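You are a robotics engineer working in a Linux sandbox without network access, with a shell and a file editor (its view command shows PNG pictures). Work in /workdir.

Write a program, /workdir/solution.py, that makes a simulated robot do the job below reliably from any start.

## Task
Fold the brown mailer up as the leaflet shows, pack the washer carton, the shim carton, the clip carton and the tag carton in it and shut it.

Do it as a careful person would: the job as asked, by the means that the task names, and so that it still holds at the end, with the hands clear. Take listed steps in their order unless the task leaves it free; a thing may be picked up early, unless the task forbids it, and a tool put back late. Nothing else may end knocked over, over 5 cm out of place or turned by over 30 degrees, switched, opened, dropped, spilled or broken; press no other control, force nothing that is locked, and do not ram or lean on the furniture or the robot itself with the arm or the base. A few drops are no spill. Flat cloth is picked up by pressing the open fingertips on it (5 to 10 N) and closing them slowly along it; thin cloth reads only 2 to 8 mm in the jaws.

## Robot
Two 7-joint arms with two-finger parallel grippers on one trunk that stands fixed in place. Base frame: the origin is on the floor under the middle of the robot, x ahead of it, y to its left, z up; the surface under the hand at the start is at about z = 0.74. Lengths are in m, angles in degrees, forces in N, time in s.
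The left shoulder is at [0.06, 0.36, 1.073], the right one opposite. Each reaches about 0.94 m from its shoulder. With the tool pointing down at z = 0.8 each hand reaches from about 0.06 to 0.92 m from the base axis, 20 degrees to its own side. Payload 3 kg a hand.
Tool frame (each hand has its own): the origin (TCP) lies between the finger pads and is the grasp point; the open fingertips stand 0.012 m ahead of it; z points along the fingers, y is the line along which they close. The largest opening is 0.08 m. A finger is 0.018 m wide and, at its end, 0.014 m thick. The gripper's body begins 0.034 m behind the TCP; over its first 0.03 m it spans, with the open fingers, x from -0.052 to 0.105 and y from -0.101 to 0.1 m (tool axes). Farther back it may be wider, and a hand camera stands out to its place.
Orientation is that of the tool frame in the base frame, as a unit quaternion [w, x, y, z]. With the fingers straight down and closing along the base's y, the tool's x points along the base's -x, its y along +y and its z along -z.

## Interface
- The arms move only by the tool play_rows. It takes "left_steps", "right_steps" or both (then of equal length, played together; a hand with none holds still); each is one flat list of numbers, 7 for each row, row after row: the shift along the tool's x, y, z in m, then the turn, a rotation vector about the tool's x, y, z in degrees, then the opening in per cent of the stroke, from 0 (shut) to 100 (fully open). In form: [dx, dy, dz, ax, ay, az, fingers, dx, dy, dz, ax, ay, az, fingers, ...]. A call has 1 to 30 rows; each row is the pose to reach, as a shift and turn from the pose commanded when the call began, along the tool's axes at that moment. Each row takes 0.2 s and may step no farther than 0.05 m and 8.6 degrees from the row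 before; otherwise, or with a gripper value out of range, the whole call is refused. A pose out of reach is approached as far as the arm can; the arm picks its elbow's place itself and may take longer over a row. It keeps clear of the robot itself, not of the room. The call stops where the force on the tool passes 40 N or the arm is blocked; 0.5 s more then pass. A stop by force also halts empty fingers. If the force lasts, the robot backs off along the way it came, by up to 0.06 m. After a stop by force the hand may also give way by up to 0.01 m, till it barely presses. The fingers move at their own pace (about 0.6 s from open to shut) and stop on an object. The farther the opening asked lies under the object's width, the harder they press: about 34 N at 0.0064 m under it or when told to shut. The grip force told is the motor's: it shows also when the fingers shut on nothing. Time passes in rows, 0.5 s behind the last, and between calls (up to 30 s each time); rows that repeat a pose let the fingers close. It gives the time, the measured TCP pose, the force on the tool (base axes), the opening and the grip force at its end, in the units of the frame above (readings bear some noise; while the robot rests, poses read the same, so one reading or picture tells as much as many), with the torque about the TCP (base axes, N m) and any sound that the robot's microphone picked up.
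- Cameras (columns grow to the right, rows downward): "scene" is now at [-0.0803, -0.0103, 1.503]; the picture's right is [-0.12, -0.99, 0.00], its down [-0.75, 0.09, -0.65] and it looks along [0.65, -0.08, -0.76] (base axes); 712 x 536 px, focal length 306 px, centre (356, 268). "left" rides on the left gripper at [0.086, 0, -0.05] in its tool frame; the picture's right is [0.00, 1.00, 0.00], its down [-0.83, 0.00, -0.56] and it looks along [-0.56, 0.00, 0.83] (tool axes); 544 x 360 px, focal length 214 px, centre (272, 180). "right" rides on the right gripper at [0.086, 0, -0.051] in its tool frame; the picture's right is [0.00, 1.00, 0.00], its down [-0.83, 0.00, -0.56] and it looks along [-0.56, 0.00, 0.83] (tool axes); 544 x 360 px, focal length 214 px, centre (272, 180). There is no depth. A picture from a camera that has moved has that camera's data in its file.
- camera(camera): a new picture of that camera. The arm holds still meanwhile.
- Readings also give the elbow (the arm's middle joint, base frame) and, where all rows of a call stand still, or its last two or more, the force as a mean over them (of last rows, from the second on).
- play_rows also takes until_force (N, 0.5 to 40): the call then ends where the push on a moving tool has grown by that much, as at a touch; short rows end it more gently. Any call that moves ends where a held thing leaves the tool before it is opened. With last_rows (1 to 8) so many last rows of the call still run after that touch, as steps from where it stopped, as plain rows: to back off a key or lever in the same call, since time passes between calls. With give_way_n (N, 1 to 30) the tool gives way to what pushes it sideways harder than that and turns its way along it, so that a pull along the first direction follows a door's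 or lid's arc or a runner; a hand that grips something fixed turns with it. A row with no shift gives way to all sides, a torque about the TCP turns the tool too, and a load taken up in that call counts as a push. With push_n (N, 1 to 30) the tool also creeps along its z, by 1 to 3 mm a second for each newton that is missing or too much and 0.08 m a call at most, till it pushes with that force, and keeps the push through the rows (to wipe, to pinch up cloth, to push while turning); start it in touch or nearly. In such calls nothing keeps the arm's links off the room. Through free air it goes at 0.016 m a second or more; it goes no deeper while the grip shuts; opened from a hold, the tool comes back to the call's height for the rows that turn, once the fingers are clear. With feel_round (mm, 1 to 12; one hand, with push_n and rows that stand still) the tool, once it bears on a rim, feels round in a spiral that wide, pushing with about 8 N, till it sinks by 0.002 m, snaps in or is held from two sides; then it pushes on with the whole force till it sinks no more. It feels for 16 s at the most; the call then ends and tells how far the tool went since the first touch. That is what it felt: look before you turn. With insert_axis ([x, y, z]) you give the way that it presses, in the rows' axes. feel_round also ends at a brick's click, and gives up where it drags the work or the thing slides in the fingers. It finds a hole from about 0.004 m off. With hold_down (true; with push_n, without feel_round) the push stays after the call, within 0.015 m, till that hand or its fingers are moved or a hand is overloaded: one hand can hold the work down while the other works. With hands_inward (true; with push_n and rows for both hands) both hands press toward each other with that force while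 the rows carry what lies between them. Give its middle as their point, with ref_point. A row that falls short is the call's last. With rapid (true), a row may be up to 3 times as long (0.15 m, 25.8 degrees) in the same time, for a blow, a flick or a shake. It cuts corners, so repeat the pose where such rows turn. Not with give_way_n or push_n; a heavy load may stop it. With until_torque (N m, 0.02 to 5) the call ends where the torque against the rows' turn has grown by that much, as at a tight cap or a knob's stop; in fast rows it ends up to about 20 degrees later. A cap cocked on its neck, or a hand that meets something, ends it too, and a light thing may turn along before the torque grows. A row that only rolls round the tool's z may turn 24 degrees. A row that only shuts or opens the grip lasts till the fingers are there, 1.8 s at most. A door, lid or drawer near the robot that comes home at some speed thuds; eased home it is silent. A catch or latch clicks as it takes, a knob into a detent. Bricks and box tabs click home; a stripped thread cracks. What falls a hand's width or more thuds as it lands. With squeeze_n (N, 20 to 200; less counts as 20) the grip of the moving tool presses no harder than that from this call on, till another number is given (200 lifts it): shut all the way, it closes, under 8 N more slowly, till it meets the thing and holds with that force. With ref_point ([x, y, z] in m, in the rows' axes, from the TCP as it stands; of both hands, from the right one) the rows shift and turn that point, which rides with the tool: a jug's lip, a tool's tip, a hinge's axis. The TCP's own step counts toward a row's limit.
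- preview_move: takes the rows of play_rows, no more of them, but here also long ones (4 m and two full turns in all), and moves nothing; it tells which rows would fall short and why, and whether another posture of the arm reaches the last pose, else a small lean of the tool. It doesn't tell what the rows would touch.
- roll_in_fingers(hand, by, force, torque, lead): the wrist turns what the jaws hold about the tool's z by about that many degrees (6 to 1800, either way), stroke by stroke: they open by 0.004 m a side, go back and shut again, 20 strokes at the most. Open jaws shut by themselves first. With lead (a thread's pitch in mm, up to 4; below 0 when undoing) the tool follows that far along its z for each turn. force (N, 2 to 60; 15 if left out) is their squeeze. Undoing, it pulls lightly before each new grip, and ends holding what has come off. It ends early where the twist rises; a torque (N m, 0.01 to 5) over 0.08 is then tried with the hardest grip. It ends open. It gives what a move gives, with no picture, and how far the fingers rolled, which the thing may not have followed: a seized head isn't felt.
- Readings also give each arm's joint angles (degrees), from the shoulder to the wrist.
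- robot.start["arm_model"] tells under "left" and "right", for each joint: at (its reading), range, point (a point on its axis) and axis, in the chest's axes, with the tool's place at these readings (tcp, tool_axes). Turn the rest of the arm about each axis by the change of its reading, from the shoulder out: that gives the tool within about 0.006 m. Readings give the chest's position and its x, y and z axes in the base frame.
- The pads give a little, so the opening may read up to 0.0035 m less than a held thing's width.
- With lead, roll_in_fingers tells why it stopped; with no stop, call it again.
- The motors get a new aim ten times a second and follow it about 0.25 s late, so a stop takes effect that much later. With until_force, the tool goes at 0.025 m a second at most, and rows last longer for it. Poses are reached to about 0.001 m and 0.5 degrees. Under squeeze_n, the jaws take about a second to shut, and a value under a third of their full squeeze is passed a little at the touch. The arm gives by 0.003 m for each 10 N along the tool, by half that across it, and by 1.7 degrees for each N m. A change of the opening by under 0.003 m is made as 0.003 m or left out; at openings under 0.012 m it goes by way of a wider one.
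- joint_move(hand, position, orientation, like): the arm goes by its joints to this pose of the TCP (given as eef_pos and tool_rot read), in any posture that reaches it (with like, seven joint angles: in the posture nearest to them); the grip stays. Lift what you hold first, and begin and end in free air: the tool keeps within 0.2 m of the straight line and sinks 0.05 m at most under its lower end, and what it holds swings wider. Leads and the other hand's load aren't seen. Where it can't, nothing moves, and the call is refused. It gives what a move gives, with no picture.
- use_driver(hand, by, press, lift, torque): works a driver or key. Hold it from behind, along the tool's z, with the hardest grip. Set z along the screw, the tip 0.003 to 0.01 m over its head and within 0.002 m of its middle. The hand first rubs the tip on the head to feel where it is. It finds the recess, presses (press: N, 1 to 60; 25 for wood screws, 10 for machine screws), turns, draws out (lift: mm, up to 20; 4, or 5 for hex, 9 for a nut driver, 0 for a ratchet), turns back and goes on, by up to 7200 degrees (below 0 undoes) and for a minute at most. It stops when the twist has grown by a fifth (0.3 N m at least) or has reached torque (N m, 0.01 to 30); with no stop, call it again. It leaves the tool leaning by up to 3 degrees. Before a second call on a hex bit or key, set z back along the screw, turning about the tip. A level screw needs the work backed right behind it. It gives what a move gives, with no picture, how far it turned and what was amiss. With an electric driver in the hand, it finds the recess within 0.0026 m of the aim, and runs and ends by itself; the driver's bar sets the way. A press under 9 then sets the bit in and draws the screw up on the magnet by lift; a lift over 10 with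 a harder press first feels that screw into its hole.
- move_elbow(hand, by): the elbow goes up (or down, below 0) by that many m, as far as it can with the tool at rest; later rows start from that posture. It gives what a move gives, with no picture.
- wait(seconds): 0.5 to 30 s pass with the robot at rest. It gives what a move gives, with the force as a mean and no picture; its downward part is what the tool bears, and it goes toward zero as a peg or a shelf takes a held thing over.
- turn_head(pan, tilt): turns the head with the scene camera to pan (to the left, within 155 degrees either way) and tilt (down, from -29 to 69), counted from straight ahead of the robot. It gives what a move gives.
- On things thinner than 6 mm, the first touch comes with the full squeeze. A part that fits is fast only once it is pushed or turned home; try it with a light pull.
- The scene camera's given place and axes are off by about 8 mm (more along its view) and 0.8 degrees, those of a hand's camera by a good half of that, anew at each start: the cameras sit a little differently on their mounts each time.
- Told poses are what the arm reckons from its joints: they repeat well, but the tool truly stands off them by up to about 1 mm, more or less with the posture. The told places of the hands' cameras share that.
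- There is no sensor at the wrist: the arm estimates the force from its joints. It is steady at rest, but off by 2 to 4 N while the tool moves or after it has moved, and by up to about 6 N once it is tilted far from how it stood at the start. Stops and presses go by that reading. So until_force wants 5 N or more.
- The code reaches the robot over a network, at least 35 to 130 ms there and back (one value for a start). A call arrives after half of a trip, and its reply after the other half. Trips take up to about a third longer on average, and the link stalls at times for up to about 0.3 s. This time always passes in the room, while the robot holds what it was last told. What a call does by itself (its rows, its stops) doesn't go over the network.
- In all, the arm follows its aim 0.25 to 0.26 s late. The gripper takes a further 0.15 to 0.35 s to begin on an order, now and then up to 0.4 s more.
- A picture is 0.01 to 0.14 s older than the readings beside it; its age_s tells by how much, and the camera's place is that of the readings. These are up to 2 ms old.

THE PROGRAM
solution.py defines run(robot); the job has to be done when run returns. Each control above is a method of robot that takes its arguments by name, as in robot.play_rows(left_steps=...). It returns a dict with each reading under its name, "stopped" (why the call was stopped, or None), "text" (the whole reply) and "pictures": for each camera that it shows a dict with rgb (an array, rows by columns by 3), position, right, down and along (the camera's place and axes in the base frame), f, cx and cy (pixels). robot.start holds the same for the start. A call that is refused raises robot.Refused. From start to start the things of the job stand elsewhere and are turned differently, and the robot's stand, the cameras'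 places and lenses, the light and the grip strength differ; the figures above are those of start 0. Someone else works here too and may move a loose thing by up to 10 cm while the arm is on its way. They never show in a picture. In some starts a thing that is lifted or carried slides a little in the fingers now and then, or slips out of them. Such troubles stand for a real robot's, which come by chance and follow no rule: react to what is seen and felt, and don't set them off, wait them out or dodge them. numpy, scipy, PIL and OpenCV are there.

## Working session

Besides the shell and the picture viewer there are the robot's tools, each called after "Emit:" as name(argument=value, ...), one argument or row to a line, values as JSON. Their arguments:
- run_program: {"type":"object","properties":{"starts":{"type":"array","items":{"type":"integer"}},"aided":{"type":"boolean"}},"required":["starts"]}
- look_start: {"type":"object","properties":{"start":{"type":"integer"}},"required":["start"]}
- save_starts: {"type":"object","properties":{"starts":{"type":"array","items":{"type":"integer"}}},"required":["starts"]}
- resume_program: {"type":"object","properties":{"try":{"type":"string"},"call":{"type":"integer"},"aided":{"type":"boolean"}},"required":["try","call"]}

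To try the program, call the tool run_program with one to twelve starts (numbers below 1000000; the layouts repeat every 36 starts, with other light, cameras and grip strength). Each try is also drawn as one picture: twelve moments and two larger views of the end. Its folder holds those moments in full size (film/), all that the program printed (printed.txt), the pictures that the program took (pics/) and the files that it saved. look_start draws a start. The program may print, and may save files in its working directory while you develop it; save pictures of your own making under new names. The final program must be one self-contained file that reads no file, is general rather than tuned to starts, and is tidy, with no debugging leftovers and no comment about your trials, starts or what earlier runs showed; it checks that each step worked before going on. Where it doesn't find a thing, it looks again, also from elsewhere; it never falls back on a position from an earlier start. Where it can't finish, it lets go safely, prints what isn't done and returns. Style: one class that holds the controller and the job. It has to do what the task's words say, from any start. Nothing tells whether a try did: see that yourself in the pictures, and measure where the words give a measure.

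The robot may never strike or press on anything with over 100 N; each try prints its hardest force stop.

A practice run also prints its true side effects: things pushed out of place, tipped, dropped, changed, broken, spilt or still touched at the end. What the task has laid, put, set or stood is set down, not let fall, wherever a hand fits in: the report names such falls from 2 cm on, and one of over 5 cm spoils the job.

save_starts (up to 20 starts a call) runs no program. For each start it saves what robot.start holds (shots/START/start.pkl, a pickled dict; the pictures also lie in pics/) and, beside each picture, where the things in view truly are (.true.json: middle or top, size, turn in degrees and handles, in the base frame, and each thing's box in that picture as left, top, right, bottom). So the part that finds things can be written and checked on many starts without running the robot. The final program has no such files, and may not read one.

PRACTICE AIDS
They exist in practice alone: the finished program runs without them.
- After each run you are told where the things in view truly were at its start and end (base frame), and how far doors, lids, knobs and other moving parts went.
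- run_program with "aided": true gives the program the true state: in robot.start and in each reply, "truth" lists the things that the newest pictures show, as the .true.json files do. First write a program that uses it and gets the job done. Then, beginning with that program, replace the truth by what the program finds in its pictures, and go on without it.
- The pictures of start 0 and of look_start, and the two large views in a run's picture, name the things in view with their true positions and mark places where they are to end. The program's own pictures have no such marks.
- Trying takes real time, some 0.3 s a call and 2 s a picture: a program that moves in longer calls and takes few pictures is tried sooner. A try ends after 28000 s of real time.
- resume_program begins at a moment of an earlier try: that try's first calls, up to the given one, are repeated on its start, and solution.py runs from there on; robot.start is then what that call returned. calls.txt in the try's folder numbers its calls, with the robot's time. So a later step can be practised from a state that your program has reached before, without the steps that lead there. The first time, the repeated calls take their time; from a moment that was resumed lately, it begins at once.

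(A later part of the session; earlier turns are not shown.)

```bash
cd /workdir/src && cat d_vision.py e_survey.py
```

```text
    # ------------------------------------------------------------------ seeing

    def look(self, camera):
        return self.view_of(camera, self.call("camera", camera=camera)["pictures"][camera])

    def view_of(self, camera, picture):
        """A picture as tones (warmth and greenness, counted from the card's, and brightness)."""
        smooth = cv2.GaussianBlur(picture["rgb"].astype(np.float32), (0, 0), 0.6)
        red, green, blue = np.log(smooth + 4).transpose(2, 0, 1)
        tones = np.dstack([red - blue, 2 * green - red - blue, green]) - self.tint[camera]
        view = View(camera, 1000 * np.array(picture["position"]),
                    np.column_stack([picture[axis] for axis in ("right", "down", "along")]), picture["f"],
                    np.array([picture["cx"], picture["cy"]]) - 0.5, tones.astype(np.float32))
        return remounted(view, self.mount[camera])

    def across(self, view, points, out, offsets):
        """Pixels and normals of outline points, and the tones on short lines across the outline there."""
        pixels = project(view, self.world(points))
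        normals = project(view, self.world(points + out)) - pixels
        normals /= np.linalg.norm(normals, axis=1, keepdims=True) + 1e-9
        return pixels, normals, sample(view.tones, pixels[:, None] + offsets[:, None] * normals[:, None])

    def outline_edges(self, view, reach, panels):
        """Pairs points of the mailer's outline with the nearest step from card to table in the view."""
        points, out = silhouette(self.local(view.eye), self.fold, panels)
        offsets = np.arange(-reach - 3, reach + 3.6, 0.5)
        pixels, normals, tones = self.across(view, points, out, offsets)
        warmth = tones[..., 0]
        level = np.lib.stride_tricks.sliding_window_view(warmth, 3, axis=1).mean(axis=2)
        inside, outside = level[:, :-11], level[:, 11:]
        middle = (np.minimum(inside, 0.1) + outside) / 2
        before, after = warmth[:, 6:-7] - middle, warmth[:, 7:-6] - middle
        step = (before > 0) & (after <= 0) & (inside > -0.22) & (np.abs(outside - BLUE) < 0.18)
        spot = np.where(step, offsets[6:-7] + 0.5 * before / np.maximum(before - after, 1e-6), np.inf)
        spot = spot[np.arange(len(spot)), np.abs(spot).argmin(axis=1)]
        found = np.isfinite(spot)
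        return points[found], normals[found], pixels[found] + spot[found, None] * normals[found]

    def fit_mailer(self, views, panels=tuple(PANELS), reaches=(14, 7, 3, 2), calibrate=False):
        """Fits the mailer's place to its outline in the views, and if asked the cameras' mounts too.

        Tells how many points of the outline then agree with each view.
        """
        cameras = sorted({view.camera for view in views}) if calibrate else []
        spread = np.array([MOUNT_SPREAD[camera == "scene"] for camera in cameras]).ravel()
        guess = np.array([*self.origin[:2], self.yaw, *np.zeros(len(spread))])

        def seen(values):
            errors = dict(zip(cameras, values[3:].reshape(-1, 6)))
            return [remounted(view, errors[view.camera]) for view in views] if calibrate else views

        def misses(values):
            origin, axes = np.array([*values[:2], TABLE]), turn(Z, values[2])
            return [np.sum((project(view, points @ axes.T + origin) - targets) * normals, axis=1)
                    for view, (points, normals, targets) in zip(seen(values), pairs)]

        for reach in reaches:
            pairs = [self.outline_edges(view, reach, panels) for view in seen(guess)]
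            last = guess[:3]
            guess = least_squares(
                lambda values: np.concatenate([*misses(values), values[3:] / spread, (values[:3] - last) / 10]),
                guess, loss="cauchy", f_scale=reach / 3).x
            self.origin, self.yaw = np.array([*guess[:2], TABLE]), guess[2]
        for camera, error in zip(cameras, guess[3:].reshape(-1, 6)):
            self.mount[camera] = self.mount[camera] + error
        return [int(np.sum(np.abs(miss) < 1.2)) for miss in misses(guess)]

    def locate(self, views):
        """Measures the mailer's place by the panels whose angles are sure. Tells how far it was off."""
        origin, yaw = self.origin, self.yaw
        sure = {name for name, (R, _) in placings(self.fold).items() if R[2, 2] > 0.9999 or name in self.locked}
        agreeing = sum(self.fit_mailer(views, sure, reaches=(10, 5, 3, 2)))
        inside = np.concatenate([self.across(view, *silhouette(self.local(view.eye), self.fold, sure),
                                             np.array([-4.0]))[2][:, 0] for view in views])
        self.bare = np.sum(blue(inside)), agreeing
        if agreeing < 24 or np.sum(blue(inside)) > agreeing / 5:
            self.origin, self.yaw = origin, yaw
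            raise Setback("the mailer is not where it should be")
        if self.hold:
            self.check_pinch(self.hold[0], "front wall")
            u, v, w = self.local(self.measured(self.hold[0]).p)
            self.hold = (self.hold[0], u, np.hypot(v + FLOOR, w - SKIN) - 0.3)
        return np.linalg.norm(self.origin - origin) + 2 * abs(wrap(self.yaw - yaw))

    def confirm_place(self, views, within):
        """Checks by a coarser look that the mailer still lies where it was measured."""
        measured = self.origin, self.yaw
        if self.locate(views) > within:
            raise Setback("the mailer has been moved")
        self.origin, self.yaw = measured

    def inspect(self, side):
        """Looks down at the mailer from one side."""
        self.lift_clear(side, 130)
        self.swing(side, self.flank(side, 225, 30, 170, self.goal[side].gap), "flank")
        return self.look(HAND[side])

    def size_up(self, *sides):
        """Measures the mailer's place from these sides, or else from both and from the head. Gives the views."""
        views = [self.inspect(side) for side in sides or HAND]
        if not sides:
            views.append(self.look("scene"))
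        self.locate(views)
        return views

    def edge_evidence(self, views, fold, panels):
        """How well the rims of these panels, creased so, lie on edges in the views with card inside them."""
        placed, total = placings(fold), 0.0
        for view in views:
            points, out = visible_contour(self.local(view.eye), placed, panels)
            if len(points):
                tones = self.across(view, points, out, np.arange(-3.0, 3.1))[2]
                steps = np.linalg.norm((tones[:, 2:] - tones[:, :-2]) * EDGE_WEIGHTS, axis=2)
                total += np.nansum(np.minimum(steps, 1)[:, 1:4] @ (0.25, 0.5, 0.25) - 0.45 - (tones[:, 0, 0] < -0.3))
        return total

    def read_folds(self, views, choices):
        """Measures creases together, each from a choice of angles. Tells the angle of the first."""
        moved = [name for name in PANELS if choices.keys() & lineage(name)]
        folds = ({**self.fold, **dict(zip(choices, angles))} for angles in product(*choices.values()))
        self.fold = max(folds, key=lambda fold: self.edge_evidence(views, fold, moved))
        return self.fold[next(iter(choices))]
    # ------------------------------------------------------------------ surveying the table

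    def peek(self, side, eye, z, x, posture):
        """Takes a hand's camera to a place and looks."""
        R = frame(z, x)
        self.swing(side, Pose(np.asarray(eye) - R @ LENS, R, self.goal[side].gap), posture)
        return self.look(HAND[side])

    def match_mailer(self, view):
        """Slides and turns the mailer's outline over the table's map. Tells the best score and its place."""
        warmth, green, _ = sample(view.tones, project(view, MAP)).transpose(2, 0, 1)
        middle = (np.abs(MAP[..., 0] - 620) < 160) & (np.abs(MAP[..., 1]) < 400)
        warmth += BLUE - np.nanpercentile(warmth[middle], 20)
        card = (np.abs(warmth) < 0.25) & (np.abs(green) < 0.3)
        votes = card.astype(np.float32) - (np.abs(warmth - BLUE) < 0.2)
        row, column, half = len(MAP) // 2, len(MAP[0]) // 2, int(330 / CELL)
        matches = []
        for yaw in range(-180, 180, 4):
            shapes = [shadow(view, corners) + MAP[row, column] - self.origin
                      for corners in outlines(self.fold, self.origin, yaw)]
            pattern = 3.0 * painted(shapes) - 2.0 * painted(shapes, 24)
            pattern = pattern[row - half:row + half + 1, column - half:column + half + 1].astype(np.float32)
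            scores = cv2.filter2D(votes, -1, pattern, borderType=cv2.BORDER_CONSTANT) / np.abs(pattern).sum()
            matches.append((scores.max(), MAP[np.unravel_index(scores.argmax(), scores.shape)], float(yaw)))
        return max(matches, key=lambda match: match[0])

    def find_mailer(self):
        """Looks for the mailer all over the table, turning the head if need be. Gives the view."""
        self.rest()
        for pan, tilt in ((0, 52), (20, 48), (-20, 48), (0, 40)):
            self.call("turn_head", pan=pan, tilt=tilt)
            scene = self.look("scene")
            score, origin, yaw = self.match_mailer(scene)
            if score > 0.45:
                self.origin, self.yaw = origin, yaw
                return scene
        raise Setback("the mailer is not to be seen")

    def balance(self, view):
        """Takes the colour of the blank's floor as this camera's zero."""
        spots = self.world([[(u, v, 3) for u in range(-70, 71, 10)] for v in range(-40, 181, 10)])
        tint = np.nanmedian(sample(view.tones, project(view, spots)), axis=(0, 1)) * [1, 1, 0]
        self.tint[view.camera] = self.tint[view.camera] + np.nan_to_num(tint)
        return view._replace(tones=view.tones - np.nan_to_num(tint).astype(np.float32))

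    def blue_cells(self, view, spots=MAP):
        return blue(sample(cv2.GaussianBlur(view.tones, (0, 0), 0.7), project(view, spots)))

    def front_edge(self, view, near, within):
        """How far ahead of the robot the blue table top begins."""
        xs, ys = np.arange(near - within, near + within, 0.5), self.origin[1] + np.arange(-300, 300, 4.0)
        share = self.blue_cells(view, np.stack(np.meshgrid(xs, ys, [TABLE], indexing="ij"), -1)[:, :, 0]).mean(axis=1)
        at = int(np.argmax(share[24:] - share[:-24]))
        return float(np.interp((share[at] + share[at + 24]) / 2, np.maximum.accumulate(share[at:at + 25]),
                               xs[at:at + 25]))

    def survey(self):
        """Finds the blank, the table's edge and the cartons, and calibrates the cameras on the blank."""
        views = [self.balance(self.find_mailer())]
        self.move({side: shifted(self.goal[side], gap=STROKE) for side in HAND}, dwell=3)
        middle, edge = self.world((0, 85, 0)), self.front_edge(views[0], 420, 140) + 20
        for side in HAND:
            views.append(self.balance(self.peek(side, middle + (-210, -side * 40, 290), -Z, -X, "down")))
            views.append(self.peek(side, middle + (-30, -side * 220, 290), -Z, -side * Y, "across"))
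            views.append(self.peek(side, (edge + 80, middle[1] - side * 60, TABLE + 300), -0.56 * X - 0.83 * Z, -X, "down"))
            self.rest(side)
        before = dict(self.mount)
        if min(self.fit_mailer(views, calibrate=True)) < 60:
            self.mount = before
            raise Setback("the views of the flat mailer disagree")
        views = [remounted(view, self.mount[view.camera] - before[view.camera]) for view in views]
        self.edge = np.mean([self.front_edge(view, edge, 50) for view in views[3::3]])
        self.map_table(views)

    def map_table(self, views):
        """Notes where the cartons are, which part of the table is free, and where to work."""
        bare = self.blue_cells(views[0])
        self.left = MAP[0, bare[np.abs(MAP[:, 0, 0] - self.edge - 200) < 190].mean(axis=0) > 0.3, 1].max()
        for name in HUES:
            found = max((self.spot_carton(name, view) for view in views[1:]), key=lambda pair: pair[0])
            if found[0] < 0.75:
                self.search_carton(name)
            else:
                self.cartons[name] = found[1]
        shadows = [shadow(views[0], cuboid(carton)) for carton in self.cartons.values()]
        free = bare | painted(outlines(self.fold, self.origin, self.yaw) + shadows, 14)
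        self.free = ~widened(~widened(free, 4, 4), 4, 4) & (MAP[..., 0] > self.edge + 4) & (MAP[..., 1] < self.left)

        def crowding(y):
            needed = painted([[(self.edge + 12, y - 390), (self.edge + 12, y + 250),
                               (self.edge + 275, y - 390), (self.edge + 275, y + 250)]])
            return np.sum(needed & ~self.free) + abs(y) / 8

        self.bench = min(range(-150, 151, 5), key=crowding)

    def spot_carton(self, name, view):
        """The best match for the named carton in a view, as a share of overlap and the carton's pose."""
        own, label = coloured(view.tones, name), pale(view.tones)
        known, best = self.cartons.get(name), (0.0, None)
        for hull in blob_hulls(own, label):
            (x, y), sizes, angle = cv2.minAreaRect(cast(view, hull[:, 0], TABLE + 9)[:, :2].astype(np.float32))
            if not (50 < max(sizes) < 130 and min(sizes) > 16 and 0 < x - self.edge < 480 and -650 < y < self.left):
                continue
            inside = cv2.fillConvexPoly(np.zeros(label.shape, np.uint8), np.round(hull).astype(np.int32), 1) > 0
            labelled = label[inside].mean() > 0.1
            near = known is not None and np.hypot(*(known.p[:2] - (x, y))) < 150
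            if own[inside].mean() < 0.17 or not (labelled or near):
                continue
            for size in STANCES[:1] if known is None else STANCES:
                overlap, carton = fit_cuboid(view, hull, Carton(np.array([x, y, TABLE]), angle, size))
                overlap -= 0.06 * (not labelled)
                if overlap > best[0]:
                    best = overlap, carton
        return best

    def search_carton(self, name):
        """Looks in the box, then over the table from one place after another, till the carton is found."""
        known = self.cartons.get(name)
        if self.locked and self.lies_inside(name):
            self.cartons[name] = known._replace(p=self.origin)
            return
        places = [(self.edge + ahead, aside) for ahead in (120, 300) for aside in (260, -260, 80, -80, 420, -420)]
        if known is not None:
            places.sort(key=lambda place: np.hypot(*(known.p[:2] - place)))
            places.insert(0, known.p[:2])
        for x, y in places:
            side = LEFT if y > 0 else RIGHT
            self.rest(-side)
            self.lift_clear(side)
            score, carton = self.spot_carton(name, self.peek(side, (x - 130, y, TABLE + 330), -Z, -X, "down"))
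            if score > 0.7:
                self.cartons[name] = carton
                return
        raise Setback(f"the {name} carton is not to be seen")
```

```bash
cd /workdir/src && cat g_pack.py i_job.py
```

```text
    # ------------------------------------------------------------------ cartons

    def nearer_hand(self, name):
        return min(HAND, key=lambda side: span(side, self.cartons[name].p))

    def cluttered(self, name):
        """The cells that something other than this carton and the flat blank stands on."""
        others = painted([cuboid(carton) for other, carton in self.cartons.items() if other != name])
        return others | (~self.free & (MAP[..., 0] > self.edge + 8))

    def carton_pose(self, carton, grip, height, gap):
        """The hand over a carton, its fingertips at this height above the table."""
        along = turn(Z, carton.yaw + grip.heading) @ X
        c, s = cos_sin(grip.tilt)
        R = frame(-c * Z - s * along, along)
        return Pose(carton.p + grip.offset * along + height * Z - R @ TIP, R, gap)

    def carton_grip(self, name, across, offset):
        """A grip with the carton's long (0) or short (1) measure between the jaws, leaning if it is far."""
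        carton, side = self.cartons[name], self.nearer_hand(name)
        home = unit((SHOULDER * (1, -side, 0) - carton.p) * (1, 1, 0))
        heading = min((90 * (1 - across) + extra for extra in (0, 180)),
                      key=lambda angle: abs(wrap(carton.yaw + angle - 180)))
        facing = turn(Z, carton.yaw + heading) @ X @ home
        lack = max(0.0, span(side, carton.p) - REACH)
        return Grip(side, heading, offset, min(lack / 3.3 / max(facing, 0.1), 90), carton.size[across])

    def grip_risk(self, name, grip):
        """How much the fingers, and less so the hand's body, would stand over other things."""
        pose, clutter = self.carton_pose(self.cartons[name], grip, 0, 0), self.cluttered(name)

        def under(length, width):
            corners = [pose.p + pose.R @ (a * length, b * width, 0) for a in (-1, 1) for b in (-1, 1)]
            return np.sum(painted([corners]) & clutter)

        return (10 * under(12, grip.width / 2 + 23) + under(14, grip.width / 2 + 30) + under(30, 105) / 10
                + abs(grip.offset) / 5 + (grip.width > 40) + grip.tilt / 5 + 30 * max(0, grip.tilt - 28))

    def awkward(self, name):
        """Whether a carton lies too far off or too close to other things to be taken for packing."""
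        carton = self.cartons[name]
        return (span(self.nearer_hand(name), carton.p) > REACH
                or np.sum(painted([cuboid(carton)], 24) & self.cluttered(name)) > 3)

    def parking_place(self, name, barred, unwanted):
        """The nearest free place outside the barred cells and, if it can be, outside the unwanted."""
        carton, side = self.cartons[name], self.nearer_hand(name)
        cost = np.linalg.norm(MAP - carton.p, axis=2) + 1000 * widened(unwanted, 32, 20)
        cost += 2000 * widened(self.cluttered(name), 60, 48) + 30 * np.maximum(span(side, MAP) - REACH + 8, 0)
        cost[widened(barred | self.cluttered(name) | ~self.free, 36, 24) | (side * (self.bench - MAP[..., 1]) < 0)] = np.inf
        if np.isinf(cost.min()):
            raise Setback(f"there is no room to set the {name} carton aside")
        return MAP[np.unravel_index(cost.argmin(), cost.shape)].copy()

    def travel(self, side, pose):
        """Takes an empty hand, fingers down, over everything to a pose."""
        self.lift_clear(side)
        self.swing(side, shifted(pose, max(0, TABLE + 235 - pose.p[2]) * Z), "down")
        self.move({side: pose}, step=40)

    def make_room(self, side, pose):
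        """Slides the box along the table's edge if it stands where a hand or its forearm has to come down."""
        hand = painted([pose.p + np.array([(x, y, 0) for x in xs for y in (-half, half)]) @ pose.R.T
                        for xs, half in (((-32, 32), 102), ((-55, 108), 22))])
        ahead = unit((pose.p - SHOULDER * (1, -side, 1)) * (1, 1, 0))
        forearm = painted([[pose.p + along * ahead + side * bulge * np.cross(Z, ahead)
                            for along in (-200, -30) for bulge in (-60, 155)]])

        def in_the_way(origin, yaw, margin):
            panels = dict(zip(PANELS, outlines(self.fold, origin, yaw)))
            return (side * (origin[1] - pose.p[1]) < 0 or np.any(painted(panels.values(), margin) & hand)
                    or np.any(painted([panels["lid"], panels["tuck"]], margin) & forearm))

        if not in_the_way(self.origin, self.yaw, 6):
            return
        for y in sorted(np.arange(self.bench - 220, self.left - 110, 10), key=lambda y: abs(y - self.origin[1])):
            place = np.array([self.edge + 90, y, TABLE])
            if not in_the_way(place, -90, 18):
                return self.slide_box(place)
        raise Setback("the box is in the arm's way")

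    def pick_up(self, name, grip, depth):
        """Grips a carton after a close look. Fails if it no longer lies as it was last seen."""
        side, carton, gap = grip.side, self.cartons[name], min(STROKE, grip.width + 13)
        if self.locked:
            self.make_room(side, self.carton_pose(carton, grip, 0, gap))
        self.rest(-side)
        self.travel(side, self.carton_pose(carton, grip, carton.size[2] + 65, gap))
        score, seen = self.spot_carton(name, self.look(HAND[side]))
        if score < 0.8:
            self.search_carton(name)
            return False
        seen = self.cartons[name] = seen._replace(yaw=carton.yaw + wrap(seen.yaw - carton.yaw, 180))
        if np.linalg.norm(seen.p - carton.p) > 14 or abs(seen.yaw - carton.yaw) > 15 or any(seen.size != carton.size):
            return False
        self.move({side: self.carton_pose(seen, grip, seen.size[2] + 8, gap)})
        if not self.move({side: self.carton_pose(seen, grip, seen.size[2] - depth, gap)}, step=5, until_force=9):
            if abs(self.jaws(side, 0, squeeze_n=20) - grip.width) < 4.5:
                return True
        self.release(grip, 13)
        return False

    def release(self, grip, play):
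        self.jaws(grip.side, min(STROKE, grip.width + play), squeeze_n=200)
        self.move({grip.side: shifted(self.goal[grip.side], 75 * Z)})

    def holds(self, grip):
        return abs(self.measured(grip.side).gap - grip.width) < 6

    def carry(self, name, grip, way, landing):
        """Carries the held carton along a way and sets it down by the poses that landing() then gives.

        Tells whether it arrived or slipped out. After any other setback it is taken back first.
        """
        side = grip.side
        way = [self.goal[side], *way]

        def lower(*poses):
            self.move({side: list(poses[:-1])}, twist=7, carrying=True)
            self.move({side: poses[-1]}, step=5, carrying=True, until_force=9)

        try:
            self.move({side: way}, twist=7, carrying=True)
            lower(*landing())
            return self.holds(grip)
        except Setback:
            if not self.holds(grip):
                return False
            here = self.goal[side]
            passed = max(2, np.argmin([np.linalg.norm(pose.p - here.p) for pose in way]))
            lower(shifted(here, (way[passed].p[2] + 10 - here.p[2]) * Z), *way[passed - 1::-1])
            raise
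        finally:
            self.cartons[name] = self.cartons[name]._replace(p=self.goal[side].p * (1, 1, 0) + TABLE * Z)
            self.release(grip, 6)

    def park(self, name, barred, unwanted):
        """Sets a carton down, square to the table, at a place where it is out of the way."""
        grip = min((self.carton_grip(name, *way) for way in ((1, 0), (1, 15), (1, -15), (0, 0))),
                   key=lambda option: self.grip_risk(name, option))
        place = self.parking_place(name, barred, unwanted)
        if not self.pick_up(name, grip, 12.5):
            return
        carton = self.cartons[name]
        low = carton.size[2] - 12.5
        askew = wrap(carton.yaw + grip.heading - 180)
        if grip.heading % 180:
            askew -= 90 * np.sign(askew)
        parked = carton._replace(p=place, yaw=carton.yaw - askew)
        way = [self.carton_pose(spot, grip, low + 24, 0) for spot in (carton, parked)]
        if self.carry(name, grip, way, lambda: [self.carton_pose(parked, grip, low + up, 0) for up in (6, 0.5)]):
            self.cartons[name] = parked
        else:
            self.search_carton(name)

    def clear_away(self, barred, unwanted):
        """Parks the cartons that lie on the barred cells, the farthest first."""
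        for _ in range(14):
            astray = [name for name, carton in self.cartons.items() if np.any(painted([cuboid(carton)]) & barred)]
            if not astray:
                return
            self.park(max(astray, key=lambda name: self.cartons[name].p[0]), barred, unwanted)
        raise Setback("the cartons cannot be cleared out of the way")

    def stow(self, name, u, v, offset):
        """Takes a carton round the open lid and lays it in the box, then looks where it lies."""
        grip = self.carton_grip(name, 0, offset)
        self.rest(-grip.side)
        self.confirm_place([self.look("scene")], 9)
        if not self.pick_up(name, grip, 9):
            return
        carton, side = self.cartons[name], grip.side
        low = carton.size[2] - 9
        start = self.local(carton.p)

        def over(u, v, w, tilt=0.0):
            return self.at((u, v, w), inward(-np.sign(u), tilt), -Y, 0)

        def landing():
            # The hand's body stays above the walls; its lean keeps the outer finger off the side wall.
            self.locate([self.look(HAND[side])])
            end = max(25.5, low + 6)
            return [over(u, v, w, 5) for w in (low + 78, end + 8, end)]

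        wide = side * max(265, abs(start[0])) if start[1] > 30 else start[0]
        way = [self.carton_pose(carton, grip, low + 24, 0), over(wide, start[1], low + 24),
               over(wide, min(start[1], 0), low + 24), over(side * 205, -5, low + 28),
               over(side * 160, -5, low + 78), over(u, v, low + 78, 5)]
        self.carry(name, grip, way, landing)
        self.search_carton(name)

    def boxed(self, name):
        return np.all(np.abs(self.local(self.cartons[name].p)[:2]) < (90, FLOOR))

    def lies_inside(self, name):
        """Whether a hand's camera, raised over the box, sees the carton's colour on the floor."""
        side = min(HAND, key=lambda side: np.linalg.norm(self.goal[side].p - self.origin))
        self.rest(-side)
        self.travel(side, self.at((side * 20, 5, 150), -Z, -Y, 60))
        view = self.look(HAND[side])
        self.move({side: self.at((side * 270, -10, 170), -Z, -Y, 60)}, step=45)
        with suppress(Setback):
            self.locate([view])
        spots = self.world([[(u, v, 21) for u in np.arange(-88, 88, 1.0)] for v in np.arange(-56, 56, 1.0)])
        tones = sample(view.tones, project(view, spots))
        beside_label = cv2.dilate(pale(tones).astype(np.uint8), np.ones((9, 9), np.uint8)) > 0
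        return np.sum(coloured(tones, name) & beside_label) > 120 or np.sum(coloured(tones, name, 1.7)) > 250


    # ------------------------------------------------------------------ the stages of the job
    # Each stage looks first, does what is missing, and tells whether it has been seen to be complete.

    def bring_blank(self):
        """Clears the way and slides the blank to where its front wall hangs over the table's edge."""
        self.survey()
        target = np.array([self.edge + 90, self.bench, TABLE])
        room = painted([[target + (v, u, 0) for u in (-335, 335) for v in (-150, 180)],
                        [target + (v, u, 0) for u in (-160, 160) for v in (0, 245)],
                        [target + (v, u, 0) for u in (-110, 110) for v in (0, 330)],
                        *outlines(FLAT, target, -90)], 6)
        swept = []
        for share in np.linspace(0, 1, 16):
            origin, yaw = self.origin + share * (target - self.origin), self.yaw + share * wrap(-90 - self.yaw)
            swept += outlines(FLAT, origin, yaw)
            swept.append(origin + np.array([(u, v, 0) for u in (-195, 195) for v in (-90, 90)]) @ turn(Z, yaw).T)
        self.clear_away(painted(swept, 8), room)
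        self.rest()
        self.slide_blank(target, -90.0)
        self.clear_away(room, room)
        return True

    def front_wall(self):
        """Folds the front wall well past upright and keeps hold of it."""
        if not self.hold and self.fold["front"] < 25:
            self.fold["front"] = 0.0
            self.size_up()
            if abs(self.origin[0] - self.edge - 90) > 6 or abs(wrap(self.yaw + 90)) > 3:
                self.bring_blank()
                return False
            self.fork_front()
        self.hold_front(LEFT)
        self.turn_front(126)
        self.wait(8)
        self.check_pinch(LEFT, "front wall")
        return True

    def back_wall(self):
        self.hold_front(LEFT)
        self.turn_front(80)
        if self.fold["back"] < 25:
            self.raise_back()
        else:
            self.carry_to(self.edge + 90)
            back = self.read_folds(self.size_up(RIGHT), {"back": range(0, 98, 3), "lid": range(-33, 7, 3)})
            if not 25 < back < 80:
                return back >= 80
            self.take_wing()
        self.crease_back()
        return False

    def ears(self, side):
        self.hold_front(-side)
        self.turn_front(90)
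        views = self.size_up(side)
        pending = [end for end, name in ((1, "back ear"), (-1, "front ear"))
                   if self.read_folds(views, {part(name, side): range(-60, 120, 3)}) < 78]
        for end in pending:
            self.fold_ear(side, end)
        self.sounds = ""
        return not pending

    def side_wall(self, side):
        self.hold_front(-side)
        self.turn_front(90)
        if self.fold[part("side", side)] < 30:
            self.raise_side(side)
            self.check_pinch(-side, "front wall")
        if self.read_folds([self.inspect(side), self.look("scene")], {part("side", side): range(0, 95, 3)}) < 30:
            return False
        self.roll_side(side)
        if not self.lock_side(side):
            return False
        self.fold["back"] = 90.0
        self.locked += ["front", "back", part("side", side), part("rim", side)]
        return True

    def free_box(self):
        """Lets go of the erected box and measures it and its lid. Gives the views."""
        self.let_go_front()
        views = self.size_up()
        self.read_folds(views, {"lid": np.arange(-50, 93, 1.5)})
        return views

    def stand_back(self):
        self.free_box()
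        self.rest()
        return True

    def packing(self):
        """Lays the nearest carton in the box, in two rows of two."""
        name = min(self.cartons, key=lambda name: np.linalg.norm(self.cartons[name].p - self.origin))
        if self.boxed(name):
            self.search_carton(name)
        elif self.awkward(name):
            box = painted([self.world([(u, v, 0) for u in (-220, 220) for v in (-110, 170)])])
            self.park(name, box, box)
        else:
            self.stow(name, *SLOTS[-len(self.cartons)])
        return self.boxed(name) and bool(self.cartons.pop(name))

    def centred_box(self):
        """Measures the box, first bringing it back before the robot if it has strayed. Gives the views."""
        views, place = self.free_box(), np.array([self.edge + 95, self.bench, TABLE])
        if np.linalg.norm(self.origin - place) < 30 and abs(wrap(self.yaw + 90)) < 6:
            return views
        self.slide_box(place)
        return self.free_box()

    def tuck_flap(self):
        if self.read_folds(self.centred_box(), {"tuck": range(-15, 120, 3)}) > 48:
            return True
        self.hold_wall(LEFT)
        self.fold_tuck(RIGHT)
        self.leave_wall(LEFT)
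        return False

    def wings(self):
        views = self.centred_box()
        for side in (RIGHT, LEFT):
            if self.read_folds(views, {part("wing", side): range(-15, 125, 3)}) < 84:
                self.hold_wall(-side)
                self.fold_wing(side)
                self.leave_wall(-side)
                return False
        return True

    def closing(self):
        self.centred_box()
        if self.fold["lid"] > 70 and self.is_shut():
            return True
        self.clamp(LEFT)
        if self.fold["lid"] < -3:
            self.stand_lid(RIGHT)
            self.read_folds([self.inspect(RIGHT)], {"lid": np.arange(-30, 40, 1.5)})
        self.shut_lid(RIGHT)
        self.move({LEFT: shifted(self.goal[LEFT], self.axes @ (-40, 0, 60))})
        return False

    # ------------------------------------------------------------------ the job

    def recover(self):
        """Gets the hands free after a setback and finds the mailer anew."""
        for side in HAND:
            if not self.hold or side != self.hold[0]:
                self.withdraw(side)
        if self.hold:
            with suppress(Setback):
                self.turn_front(self.fold["front"])
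                self.size_up(-self.hold[0])
                return
            self.let_go_front()
        self.find_mailer()
        if self.fold["front"] > 25:
            self.size_up()

    def persist(self, stage):
        """Repeats a stage till it is complete. Tells whether it got so far."""
        upset = False
        for _ in range(7):
            try:
                if upset:
                    self.recover()
                upset = False
                if stage():
                    return True
            except Setback as setback:
                print("Setback:", setback)
                upset = True
        return False

    def stages(self):
        return [
            ("bringing the blank to the table's edge", self.bring_blank),
            ("folding up the front wall", self.front_wall),
            ("folding up the back wall", self.back_wall),
            ("folding in the right ears", lambda: self.ears(RIGHT)),
            ("locking the right side wall", lambda: self.side_wall(RIGHT)),
            ("folding in the left ears", lambda: self.ears(LEFT)),
            ("locking the left side wall", lambda: self.side_wall(LEFT)),
            ("letting go of the box", self.stand_back),
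            *((f"packing the {nth} carton", self.packing) for nth in ("first", "second", "third", "fourth")),
            ("folding the tuck flap", self.tuck_flap),
            ("folding the lid's wings", self.wings),
            ("shutting the lid", self.closing)]

    def work(self, stages):
        while stages and self.persist(stages[0][1]):
            del stages[0]
        for side in HAND:
            with suppress(Setback):
                if stages:
                    self.withdraw(side)
                self.rest(side)
        print("Not done: " + "; ".join(name for name, _ in stages) if stages else "The mailer is packed and shut.")
```

```bash
cd /workdir/src && cat f_fold.py h_shut.py
```

```text
    # ------------------------------------------------------------------ bringing the blank to the edge

    def corner_grip(self, side, back, clear, height):
        """Shut fingers standing in the inner corner between a side panel and an ear."""
        return self.at((side * (163.5 + clear), back * (69.5 + clear), height), -Z, -Y, 0)

    def slide_blank(self, origin, yaw):
        """Cages the flat blank by two opposite inner corners and slides it over the table."""
        lean = 1 if wrap(self.yaw + 90) + wrap(yaw + 90) < 0 else -1

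        def both(clear, heights):
            return {side: self.corner_grip(side, side * lean, clear, heights[side]) for side in HAND}

        for side, pose in both(9, dict.fromkeys(HAND, 200)).items():
            self.swing(side, pose, "down")
        self.move(both(9, dict.fromkeys(HAND, 70)))
        self.confirm_place([self.look(hand) for hand in HAND.values()], 5)
        self.move(both(9, dict.fromkeys(HAND, 5)), step=18)
        self.move(both(9, dict.fromkeys(HAND, -2)), step=0.6, dwell=2)
        heights = {side: self.measured(side).p[2] - TIP[2] - TABLE + 0.8 for side in HAND}
        if max(heights.values()) > 2.6:
            raise Setback("a finger landed on something beside the blank")
        self.move(both(9, heights), dwell=1)
        self.move(both(0, heights), step=2, dwell=1)
        start, start_yaw = self.origin, self.yaw
        ways = {side: [] for side in HAND}
        for share in np.linspace(0, 1, 13)[1:]:
            self.origin = start + share * (origin - start)
            self.yaw = start_yaw + share * wrap(yaw - start_yaw)
            for side, pose in both(0, heights).items():
                ways[side].append(pose)
        self.move(ways, step=7, twist=2.5, dwell=1)
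        self.move(both(6, heights), step=3)
        self.move(both(6, dict.fromkeys(HAND, 150)))
        if self.locate([self.look(hand) for hand in HAND.values()]) > 8:
            raise Setback("the flat mailer did not follow the fingers")

    # ------------------------------------------------------------------ front wall

    def front_grip(self, angle, lift=0.0, gap=0.0, hold=None):
        """A hand pinching the front wall from its free edge, the wall standing at this angle."""
        side, u, d = hold or self.hold
        return self.at(np.array([u, -FLOOR, SKIN + lift]) + d * ray(180 - angle),
                       ray(-angle), side * X, gap, TCP)

    def front_fork(self, angle, slant, depth, gap, over):
        """Open jaws slanted over the free edge of the front wall, which stands at this angle."""
        edge = np.array([-60, -FLOOR, SKIN]) + WALL * ray(180 - angle) - SKIN * ray(90 - angle)
        tip = edge + (gap / 2 - over) * ray(90 - slant) + depth * ray(-slant)
        return self.at(tip, ray(-slant), -X, gap)

    def fork_front(self):
        """Takes the front wall, which hangs over the table's edge, with the left hand."""
        self.rest(LEFT)
        ready = self.front_fork(0, 44, -28, 54, -12)
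        self.swing(LEFT, shifted(ready, 130 * Z), "fork")
        self.move({LEFT: ready})
        self.confirm_place([self.look("right")], 8)
        self.move({LEFT: [self.front_fork(0, 48, depth, 54, over) for depth, over in ((-8, 10), (8, 10), (22, 8))]},
                  step=8)
        self.move({LEFT: self.front_fork(3, 24, 23, 50, 4)}, twist=5)
        self.move({LEFT: self.front_fork(10, 24, 24, 20, 3)}, step=10)
        hold = (LEFT, -60.0, 49.0)
        self.move({LEFT: [self.front_fork(18, 24, 25, 10, 1), self.front_grip(24, hold=hold)]}, step=5, dwell=4)
        self.check_pinch(LEFT, "front wall")
        self.hold, self.fold["front"] = hold, 24.0
        self.locate([self.look("right")])

    def hold_front(self, side):
        """Has this hand pinch the raised front wall, and the other let go of it."""
        if self.hold and self.hold[0] == side:
            return
        if not self.hold:
            self.read_folds(self.size_up(), {"front": range(20, 100, 2)})
        angle, u = self.fold["front"], self.hold[1] + side * 128 if self.hold else side * 60.0
        self.swing(side, self.front_grip(angle, gap=32, hold=(side, side * 150, 190)), "wall")
        self.move({side: [self.front_grip(angle, gap=32, hold=(side, u, height)) for height in (110, 54)]}, step=20)
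        self.jaws(side, 0)
        self.check_pinch(side, "front wall")
        self.let_go_front()
        self.hold = (side, u, 54.0)

    def let_go_front(self):
        if self.hold:
            (side, u, _), self.hold = self.hold, None
            self.jaws(side, 10)
            self.jaws(side, 28)
            self.move({side: [self.front_grip(self.fold["front"], gap=28, hold=(side, *spot))
                              for spot in ((u, 110), (side * 170, 190))]}, step=25)

    def turn_front(self, end):
        angles = np.linspace(self.fold["front"], end, int(abs(end - self.fold["front"]) // 12) + 2)[1:]
        self.fold["front"] = end
        self.move({self.hold[0]: [self.front_grip(angle) for angle in angles]}, twist=6)

    def carry_to(self, x):
        """Slides the mailer by its held front wall to this distance from the robot."""
        self.origin, self.yaw = np.array([x, self.bench, TABLE]), -90.0
        self.move({self.hold[0]: self.front_grip(self.fold["front"])}, step=15, twist=5, dwell=1)

    # ------------------------------------------------------------------ back wall

    def wing_grip(self, floor, back, lid, gap, u=112.0):
        """The right hand at the flat right wing; the angles are those of the panels to the table."""
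        spot = np.array([u, -FLOOR, SKIN]) + 2 * FLOOR * ray(floor) + WALL * ray(back) + 42 * ray(lid)
        c, s = cos_sin(20)
        return self.at(spot, -c * X - s * ray(lid), ray(lid), gap, TCP)

    def raise_back(self):
        """Tips the flat blank over the table's edge to get hold of a wing, and lifts the back wall by it."""
        overhang, tilt = 45.0, 32.0

        def tipped(pose, angle):
            c, s = cos_sin(angle)
            return shifted(pose, self.axes @ np.array([0, overhang * (1 - c), -overhang * s]))

        self.carry_to(self.edge + FLOOR - overhang)
        self.locate([self.look("right")])
        self.swing(RIGHT, shifted(self.wing_grip(tilt, tilt, tilt, 64, u=215), 110 * Z), "flap")
        self.move({LEFT: [tipped(self.front_grip(80), angle) for angle in (10, 20, tilt)],
                   RIGHT: tipped(self.wing_grip(tilt, tilt, tilt, 64, u=190), tilt)}, dwell=1)
        self.move({RIGHT: tipped(self.wing_grip(tilt, tilt, tilt, 64), tilt)}, step=20)
        self.jaws(RIGHT, 0)
        self.check_pinch(RIGHT, "lid wing")
        self.fold["back"] = 60.0
        stages = ((15, 40, 40), (0, 60, 60), (0, 90, 85), (0, 110, 85), (0, 128, 85))
        self.move({LEFT: [tipped(self.front_grip(76), stage[0]) for stage in stages],
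                   RIGHT: [tipped(self.wing_grip(*stage, 0), stage[0]) for stage in stages]},
                  step=8, twist=4)
        self.fold["front"] = 76

    def take_wing(self):
        """Gets hold of the wing again where the back wall stands partly raised."""
        back, lid = self.fold["back"], self.fold["back"] + self.fold["lid"]
        self.swing(RIGHT, self.wing_grip(0, back, lid, 64, u=215), "flap")
        self.move({RIGHT: self.wing_grip(0, back, lid, 64)}, step=20)
        self.jaws(RIGHT, 0)
        self.check_pinch(RIGHT, "lid wing")
        self.move({RIGHT: [self.wing_grip(0, angle, min(angle, 85), 0) for angle in np.linspace(back, 128, 6)[1:]]},
                  step=8, twist=4)

    def crease_back(self, depth=160):
        """Presses the back wall far over by the held wing, so that it springs back to upright."""
        self.move({LEFT: self.front_grip(66), RIGHT: self.wing_grip(0, 136, 85, 0)}, step=4, twist=4)
        self.fold["front"] = 66
        asked = 136.0
        for _ in range(40):
            _, v, w = self.local(self.measured(RIGHT).p) - 42 * ray(85)
            if np.degrees(np.arctan2(w - SKIN, v - FLOOR)) >= depth:
                break
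            push = self.force(RIGHT)[2]
            if push < 24:
                asked = min(depth + 10, asked + (3 if push < 16 else 1.5))
            self.move({RIGHT: self.wing_grip(0, asked, 85, 0)}, step=2, dwell=2)
        self.wait(6)
        self.move({RIGHT: [self.wing_grip(0, *angles, 0) for angles in ((135, 88), (115, 100), (104, 106))]},
                  step=10, twist=4, dwell=15)
        self.move({RIGHT: self.wing_grip(0, 93, 80, 0)}, step=10, twist=4, dwell=1)
        self.jaws(RIGHT, 48)
        self.move({RIGHT: self.wing_grip(0, 93, 80, 48, u=220)}, step=20)
        self.fold.update({"back": 89.0, "lid": -18.0, "back ear+": -35.0, "back ear-": -35.0})

    # ------------------------------------------------------------------ ears and side walls

    def flank(self, side, u, v, w, gap):
        """A hand reaching in from one side, nearly level, its jaws closing along v."""
        return self.at((side * u, v, w), inward(side, 72), Z, gap)

    def fold_ear(self, side, end):
        """Sweeps an ear in and squeezes it against its wall; end is +1 at the back, -1 in front."""
        def pose(u, inner, gap, w=40):
            return self.flank(side, u, end * (inner + gap / 2), w, gap)

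        behind = 119 if end > 0 else 99
        self.move({side: [pose(180, behind, 50, 80), pose(165, behind, 50), pose(126, behind, 50)]})
        sweep = []
        for angle in (-30, 0, 25, 45, 60, 75, 90):
            c, s = cos_sin(angle)
            inner = FLOOR - 42 * s + SKIN * c + 14
            gap = 50 if angle < 50 else max(62 - inner + (90 - angle) / 3, 20)
            sweep.append(pose(95 + 42 * c + SKIN * s + 2 * (angle > 0), inner, gap))
        self.move({side: sweep}, step=10)
        self.move({side: [pose(97, 31, 37), pose(70, 31, 37)]}, step=8, dwell=1)
        self.move({side: pose(70, 44, 17)}, step=3, dwell=3)
        self.wait(5)
        self.move({side: [pose(70, 31, 32), pose(125, 31, 32), pose(170, 31, 32, 70)]}, step=12)
        self.fold[part("back ear" if end > 0 else "front ear", side)] = 90.0

    def raise_side(self, side):
        """Lifts the mailer a little, hooks a finger under the side panel and bends it upright."""
        def hook(u, v, w):
            return self.at((side * u, v, w), inward(side, 50), Z, 60, np.array([9, 0, 12]))

        def arc(angle):
            c, s = cos_sin(angle)
            return hook(98 + 115 * c, -81 + angle / 6, 115 * s)

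        self.move({-side: self.front_grip(90, lift=30), side: hook(255, -81, 60)}, step=20)
        self.move({side: [hook(245, -81, 17), hook(213, -81, 17)]}, step=15)
        self.move({-side: [self.front_grip(90, lift) for lift in (20, 0, 0)],
                   side: [arc(angle) for angle in (15, 25, 35)]}, step=10)
        self.move({side: [arc(angle) for angle in (45, 55, 65, 75, 82, 88)]}, step=12, dwell=8)
        self.move({side: [arc(75), arc(60), hook(230, -67, 110)]})
        self.fold[part("side", side)] = 50.0

    def rolling_grip(self, side, u, w, tilt, gap):
        """A hand astride the side wall, given by the tip of its inner finger."""
        c, s = cos_sin(tilt)
        return self.at((side * (u + gap / 2 * c), 0, w - gap / 2 * s), inward(side, tilt), -Y, gap)

    def roll_side(self, side):
        """Pushes the side panel upright and rolls its lining over the ears."""
        if self.fold[part("lining", side)]:
            ways = [([(235, 150, 20, 55), (140, 140, 50, 80), (125, 89, 50, 80)], 25),
                    ([(89, 96, 50, 80), (69, 106, 50, 80), (50, 110, 50, 80), (49, 70, 20, 55)], 10)]
        else:
            ways = [([(235, 150, 20, 55), (235, 110, 20, 55), (215, 75, 20, 55)], 30),
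                    ([(112 + 112 * c, 112 * s, 20, 55) for c, s in map(cos_sin, (45, 60, 75, 90))], 15),
                    ([(u, w, 20, 55) for u, w in ((92, 108), (72, 98), (57, 84), (49, 70))], 12)]
        for way, step in ways:
            self.move({side: [self.rolling_grip(side, *stage) for stage in way]}, step=step)
        self.fold.update({part(name, side): 90.0 for name in ("side", "rim", "lining")})

    def lock_side(self, side):
        """Folds the lining down and works its tabs into the floor's slots. Tells whether both clicked."""
        def astride(w, gap, tilt=0.0, u=94.5):
            return self.at((side * u, 0, w), inward(side, tilt), -Y, gap)

        way = ((49, 70, 20, 55), (55, 52, 10, 46), (62, 38, 3, 39), (64, 24, 0, 37))
        self.move({side: [self.rolling_grip(side, *stage) for stage in way]}, step=6)
        for _ in range(3):
            # Jaws that lean outward lift the lining as they shut, so that its tabs do not wedge on the floor.
            self.move({side: astride(25, 30, -10, 88)}, step=4, twist=4, dwell=3)
            self.move({side: astride(25, 0, -10, 95.5)}, step=2, dwell=5)
            self.move({side: astride(25, 0)}, twist=3, dwell=2)
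            if self.measured(side).gap < 11:
                break
        for w in (18, 17, 18.5, 16, 17.5, 15):
            # Under the palm's press, shutting and opening the jaws sweeps the tabs over their slots.
            self.move({side: astride(25, 14)}, step=3, dwell=3)
            self.move({side: astride(w, 14)}, step=2, dwell=2)
            self.move({side: astride(w, 0)}, dwell=5)
            self.move({side: astride(w - 2, 13)}, dwell=5)
            if self.sounds.count("click") >= 2:
                self.move({side: astride(12, 13)}, step=2, dwell=8)
                break
        self.move({side: astride(25, 13)}, step=3)
        self.jaws(side, 25)
        self.move({side: [astride(110, 25), astride(140, 25, u=185)]})
        return self.sounds.count("click") >= 2
    # ------------------------------------------------------------------ flaps and lid

    @property
    def lean(self):
        """The lid's angle from +v: 90 upright, 180 shut."""
        return 90 + self.fold["lid"]

    def wall_grip(self, side, gap, w=30.0, out=0.0):
        return self.at((side * (94.5 + out), -30, w), -Z, -Y, gap)

    def hold_wall(self, side):
        """Steadies the box by one of its double side walls."""
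        self.lift_clear(side)
        self.swing(side, self.wall_grip(side, 34, 230, 90), "down")
        self.move({side: [self.wall_grip(side, 34, 110), self.wall_grip(side, 34)]}, step=20)
        self.jaws(side, 0)
        self.check_pinch(side, "side wall", 7, 13)

    def leave_wall(self, side):
        self.jaws(side, 30)
        self.move({side: [self.wall_grip(side, 30, 100), self.wall_grip(side, 30, 140, 160)]}, step=25)

    def slide_box(self, place):
        """Draws the box by a side wall to a place, and turns it square to the table."""
        side = LEFT if place[1] > self.origin[1] else RIGHT
        self.rest(-side)
        self.hold_wall(side)
        self.origin, self.yaw = place, -90.0
        self.move({side: self.wall_grip(side, 0)}, step=10, twist=3, dwell=1)
        self.leave_wall(side)
        self.size_up()

    def fold_tuck(self, side):
        """Pinches the tuck flap from the side and bends it so far that it stays springy."""
        c, s = cos_sin(25)

        def pose(angle, gap, out=0.0):
            along = ray(self.lean + angle)
            z = -side * c * X - s * along
            return self.at(on_lid(self.lean, side * 64, LID) + 36 * along - out * z, z, along, gap, TCP)

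        now = self.fold["tuck"]
        self.lift_clear(side)
        self.swing(side, pose(now, 60, 90), "flap")
        self.move({side: [pose(now, 60, 60), pose(now, 60)]}, step=20)
        self.jaws(side, 0)
        self.check_pinch(side, "tuck flap")
        self.move({side: [pose(angle, 0) for angle in np.linspace(now, 115, 9)[1:]]}, twist=5, dwell=20)
        self.move({side: [pose(angle, 0) for angle in (100, 85, 70)]})
        self.jaws(side, 30)
        self.move({side: [pose(70, 30, 90), shifted(pose(70, 30, 90), self.axes @ (side * 70 * X))]}, step=25)
        self.fold["tuck"] = 65.0

    def fold_wing(self, side):
        """Sweeps a wing of the lid in and squeezes it against the lid, so that it springs back to square."""
        c, s = cos_sin(10)
        along = ray(self.lean)

        def pose(u, front, gap):
            return self.at(on_lid(self.lean, side * u, 50, front - gap / 2), -side * c * X - s * along, along, gap)

        self.swing(side, pose(220, -20, 40), "flap")
        self.move({side: [pose(170, -28, 40), pose(125, -28, 40)]}, step=20)
        sweep = ((125, 15, 40), (121, 28, 44), (111, 37, 52), (99, 42, 56), (87, 43, 56), (72, 38, 50), (58, 28, 38))
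        self.move({side: [pose(*stage) for stage in sweep]}, step=7, dwell=1)
        self.move({side: pose(58, 7.5, 9)}, step=3, dwell=3)
        self.wait(6)
        self.move({side: [pose(58, 24, 30), pose(125, 24, 30), pose(215, 24, 30)]}, step=12)
        self.fold[part("wing", side)] = 98.0

    def clamp(self, side):
        """Holds the box down by two fingertips on the outer edge of a side wall."""
        def pose(u, w):
            return self.at((side * u, 10, w), inward(side, 40), side * X, 60)

        self.lift_clear(side)
        self.swing(side, pose(180, 170), "clamp")
        self.move({side: [pose(150, 130), pose(100, 80), pose(100, 74)]}, step=20, dwell=2)
        unloaded = self.force(side)[2]
        for w in (66, 63, 61, 59, 57, 55):
            self.move({side: pose(100, w)}, step=4, dwell=2)
            if self.force(side)[2] - unloaded > 13:
                return
        raise Setback("the side wall was not felt under the clamping hand")

    def stand_lid(self, side):
        """Pushes the lid past upright from behind, so that it then stands about upright."""
        def pose(lean, back=0.0, up=0.0):
            return self.at(on_lid(lean, side * 20, 104, -SKIN) + (0, 9 + back, up), -Z, -Y, 0)

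        self.lift_clear(side)
        self.swing(side, pose(self.lean, 30, 110), "down")
        self.move({side: pose(self.lean, 30)}, step=25)
        self.move({side: [pose(lean) for lean in np.linspace(self.lean, 116, 6)]}, step=10, dwell=18)
        self.move({side: [pose(100), pose(85, 10), pose(85, 20, 100)]}, step=15)
        self.fold["lid"] = 5.0

    def shut_lid(self, side):
        """Takes lid and tuck flap in the fork of the open jaws, steers the flap in and presses the lid home."""
        gap = 40.0

        def pose(lean, slant, along, out=0.0, back=0.0):
            tip = on_lid(lean, -side * 20, along, -SKIN - back) + gap / 2 * ray(slant + 90) + out * ray(slant)
            return self.at(tip, -ray(slant), side * X, gap)

        def fork(lean, slant, tuck, **clearance):
            (c, s), (c_tuck, s_tuck) = cos_sin(lean - slant), cos_sin(tuck)
            return pose(lean, slant, LID - gap * s + (SKIN + (gap * c - SKIN) * c_tuck) / s_tuck, **clearance)

        start = min(self.lean, 140)
        slant = min(start - 18, 105)
        self.swing(side, fork(start, slant, 90, out=110), "across")
        self.move({side: [fork(start, slant, 90, out=50, back=4), fork(start, slant, 90, out=10, back=4),
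                          fork(start, slant, 95, back=1)]}, step=10)
        self.move({side: [fork(*stage) for stage in ((105, 82, 92), (120, 94, 92), (135, 104, 96))
                          if stage[0] > start + 3]}, step=10)
        self.move({side: [fork(*stage) for stage in ((141, 108, 106), (146, 110, 114), (151, 110, 114),
                                                     (156, 110, 113), (161, 110, 108))]}, step=4)
        self.move({side: [pose(*stage) for stage in ((165, 100, 76), (170, 90, 76), (175, 90, 74))]}, step=5)
        for lean, along in ((178, 72), (180, 70), (182, 70), (184, 70)):
            self.move({side: pose(lean, 90, along)}, step=4, dwell=2)
            if self.force(side)[2] > 22:
                break
        self.wait(6)
        self.move({side: pose(184, 90, 70, out=100)}, step=12)
        self.fold.update({"lid": 90.0, "tuck": 90.0})

    def is_shut(self):
        """Whether a close look from the side shows the lid down and the tuck flap inside."""
        self.move({RIGHT: [self.flank(RIGHT, 200, -10, 100, STROKE), self.flank(RIGHT, 150, -10, 45, STROKE)]})
        views = [self.look("right")]
        self.move({RIGHT: self.flank(RIGHT, 225, 30, 170, STROKE)})
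        return (self.read_folds(views, {"lid": range(60, 94)}) >= 87
                and self.read_folds(views, {"tuck": (90, *range(0, 60, 4))}) == 90)
```

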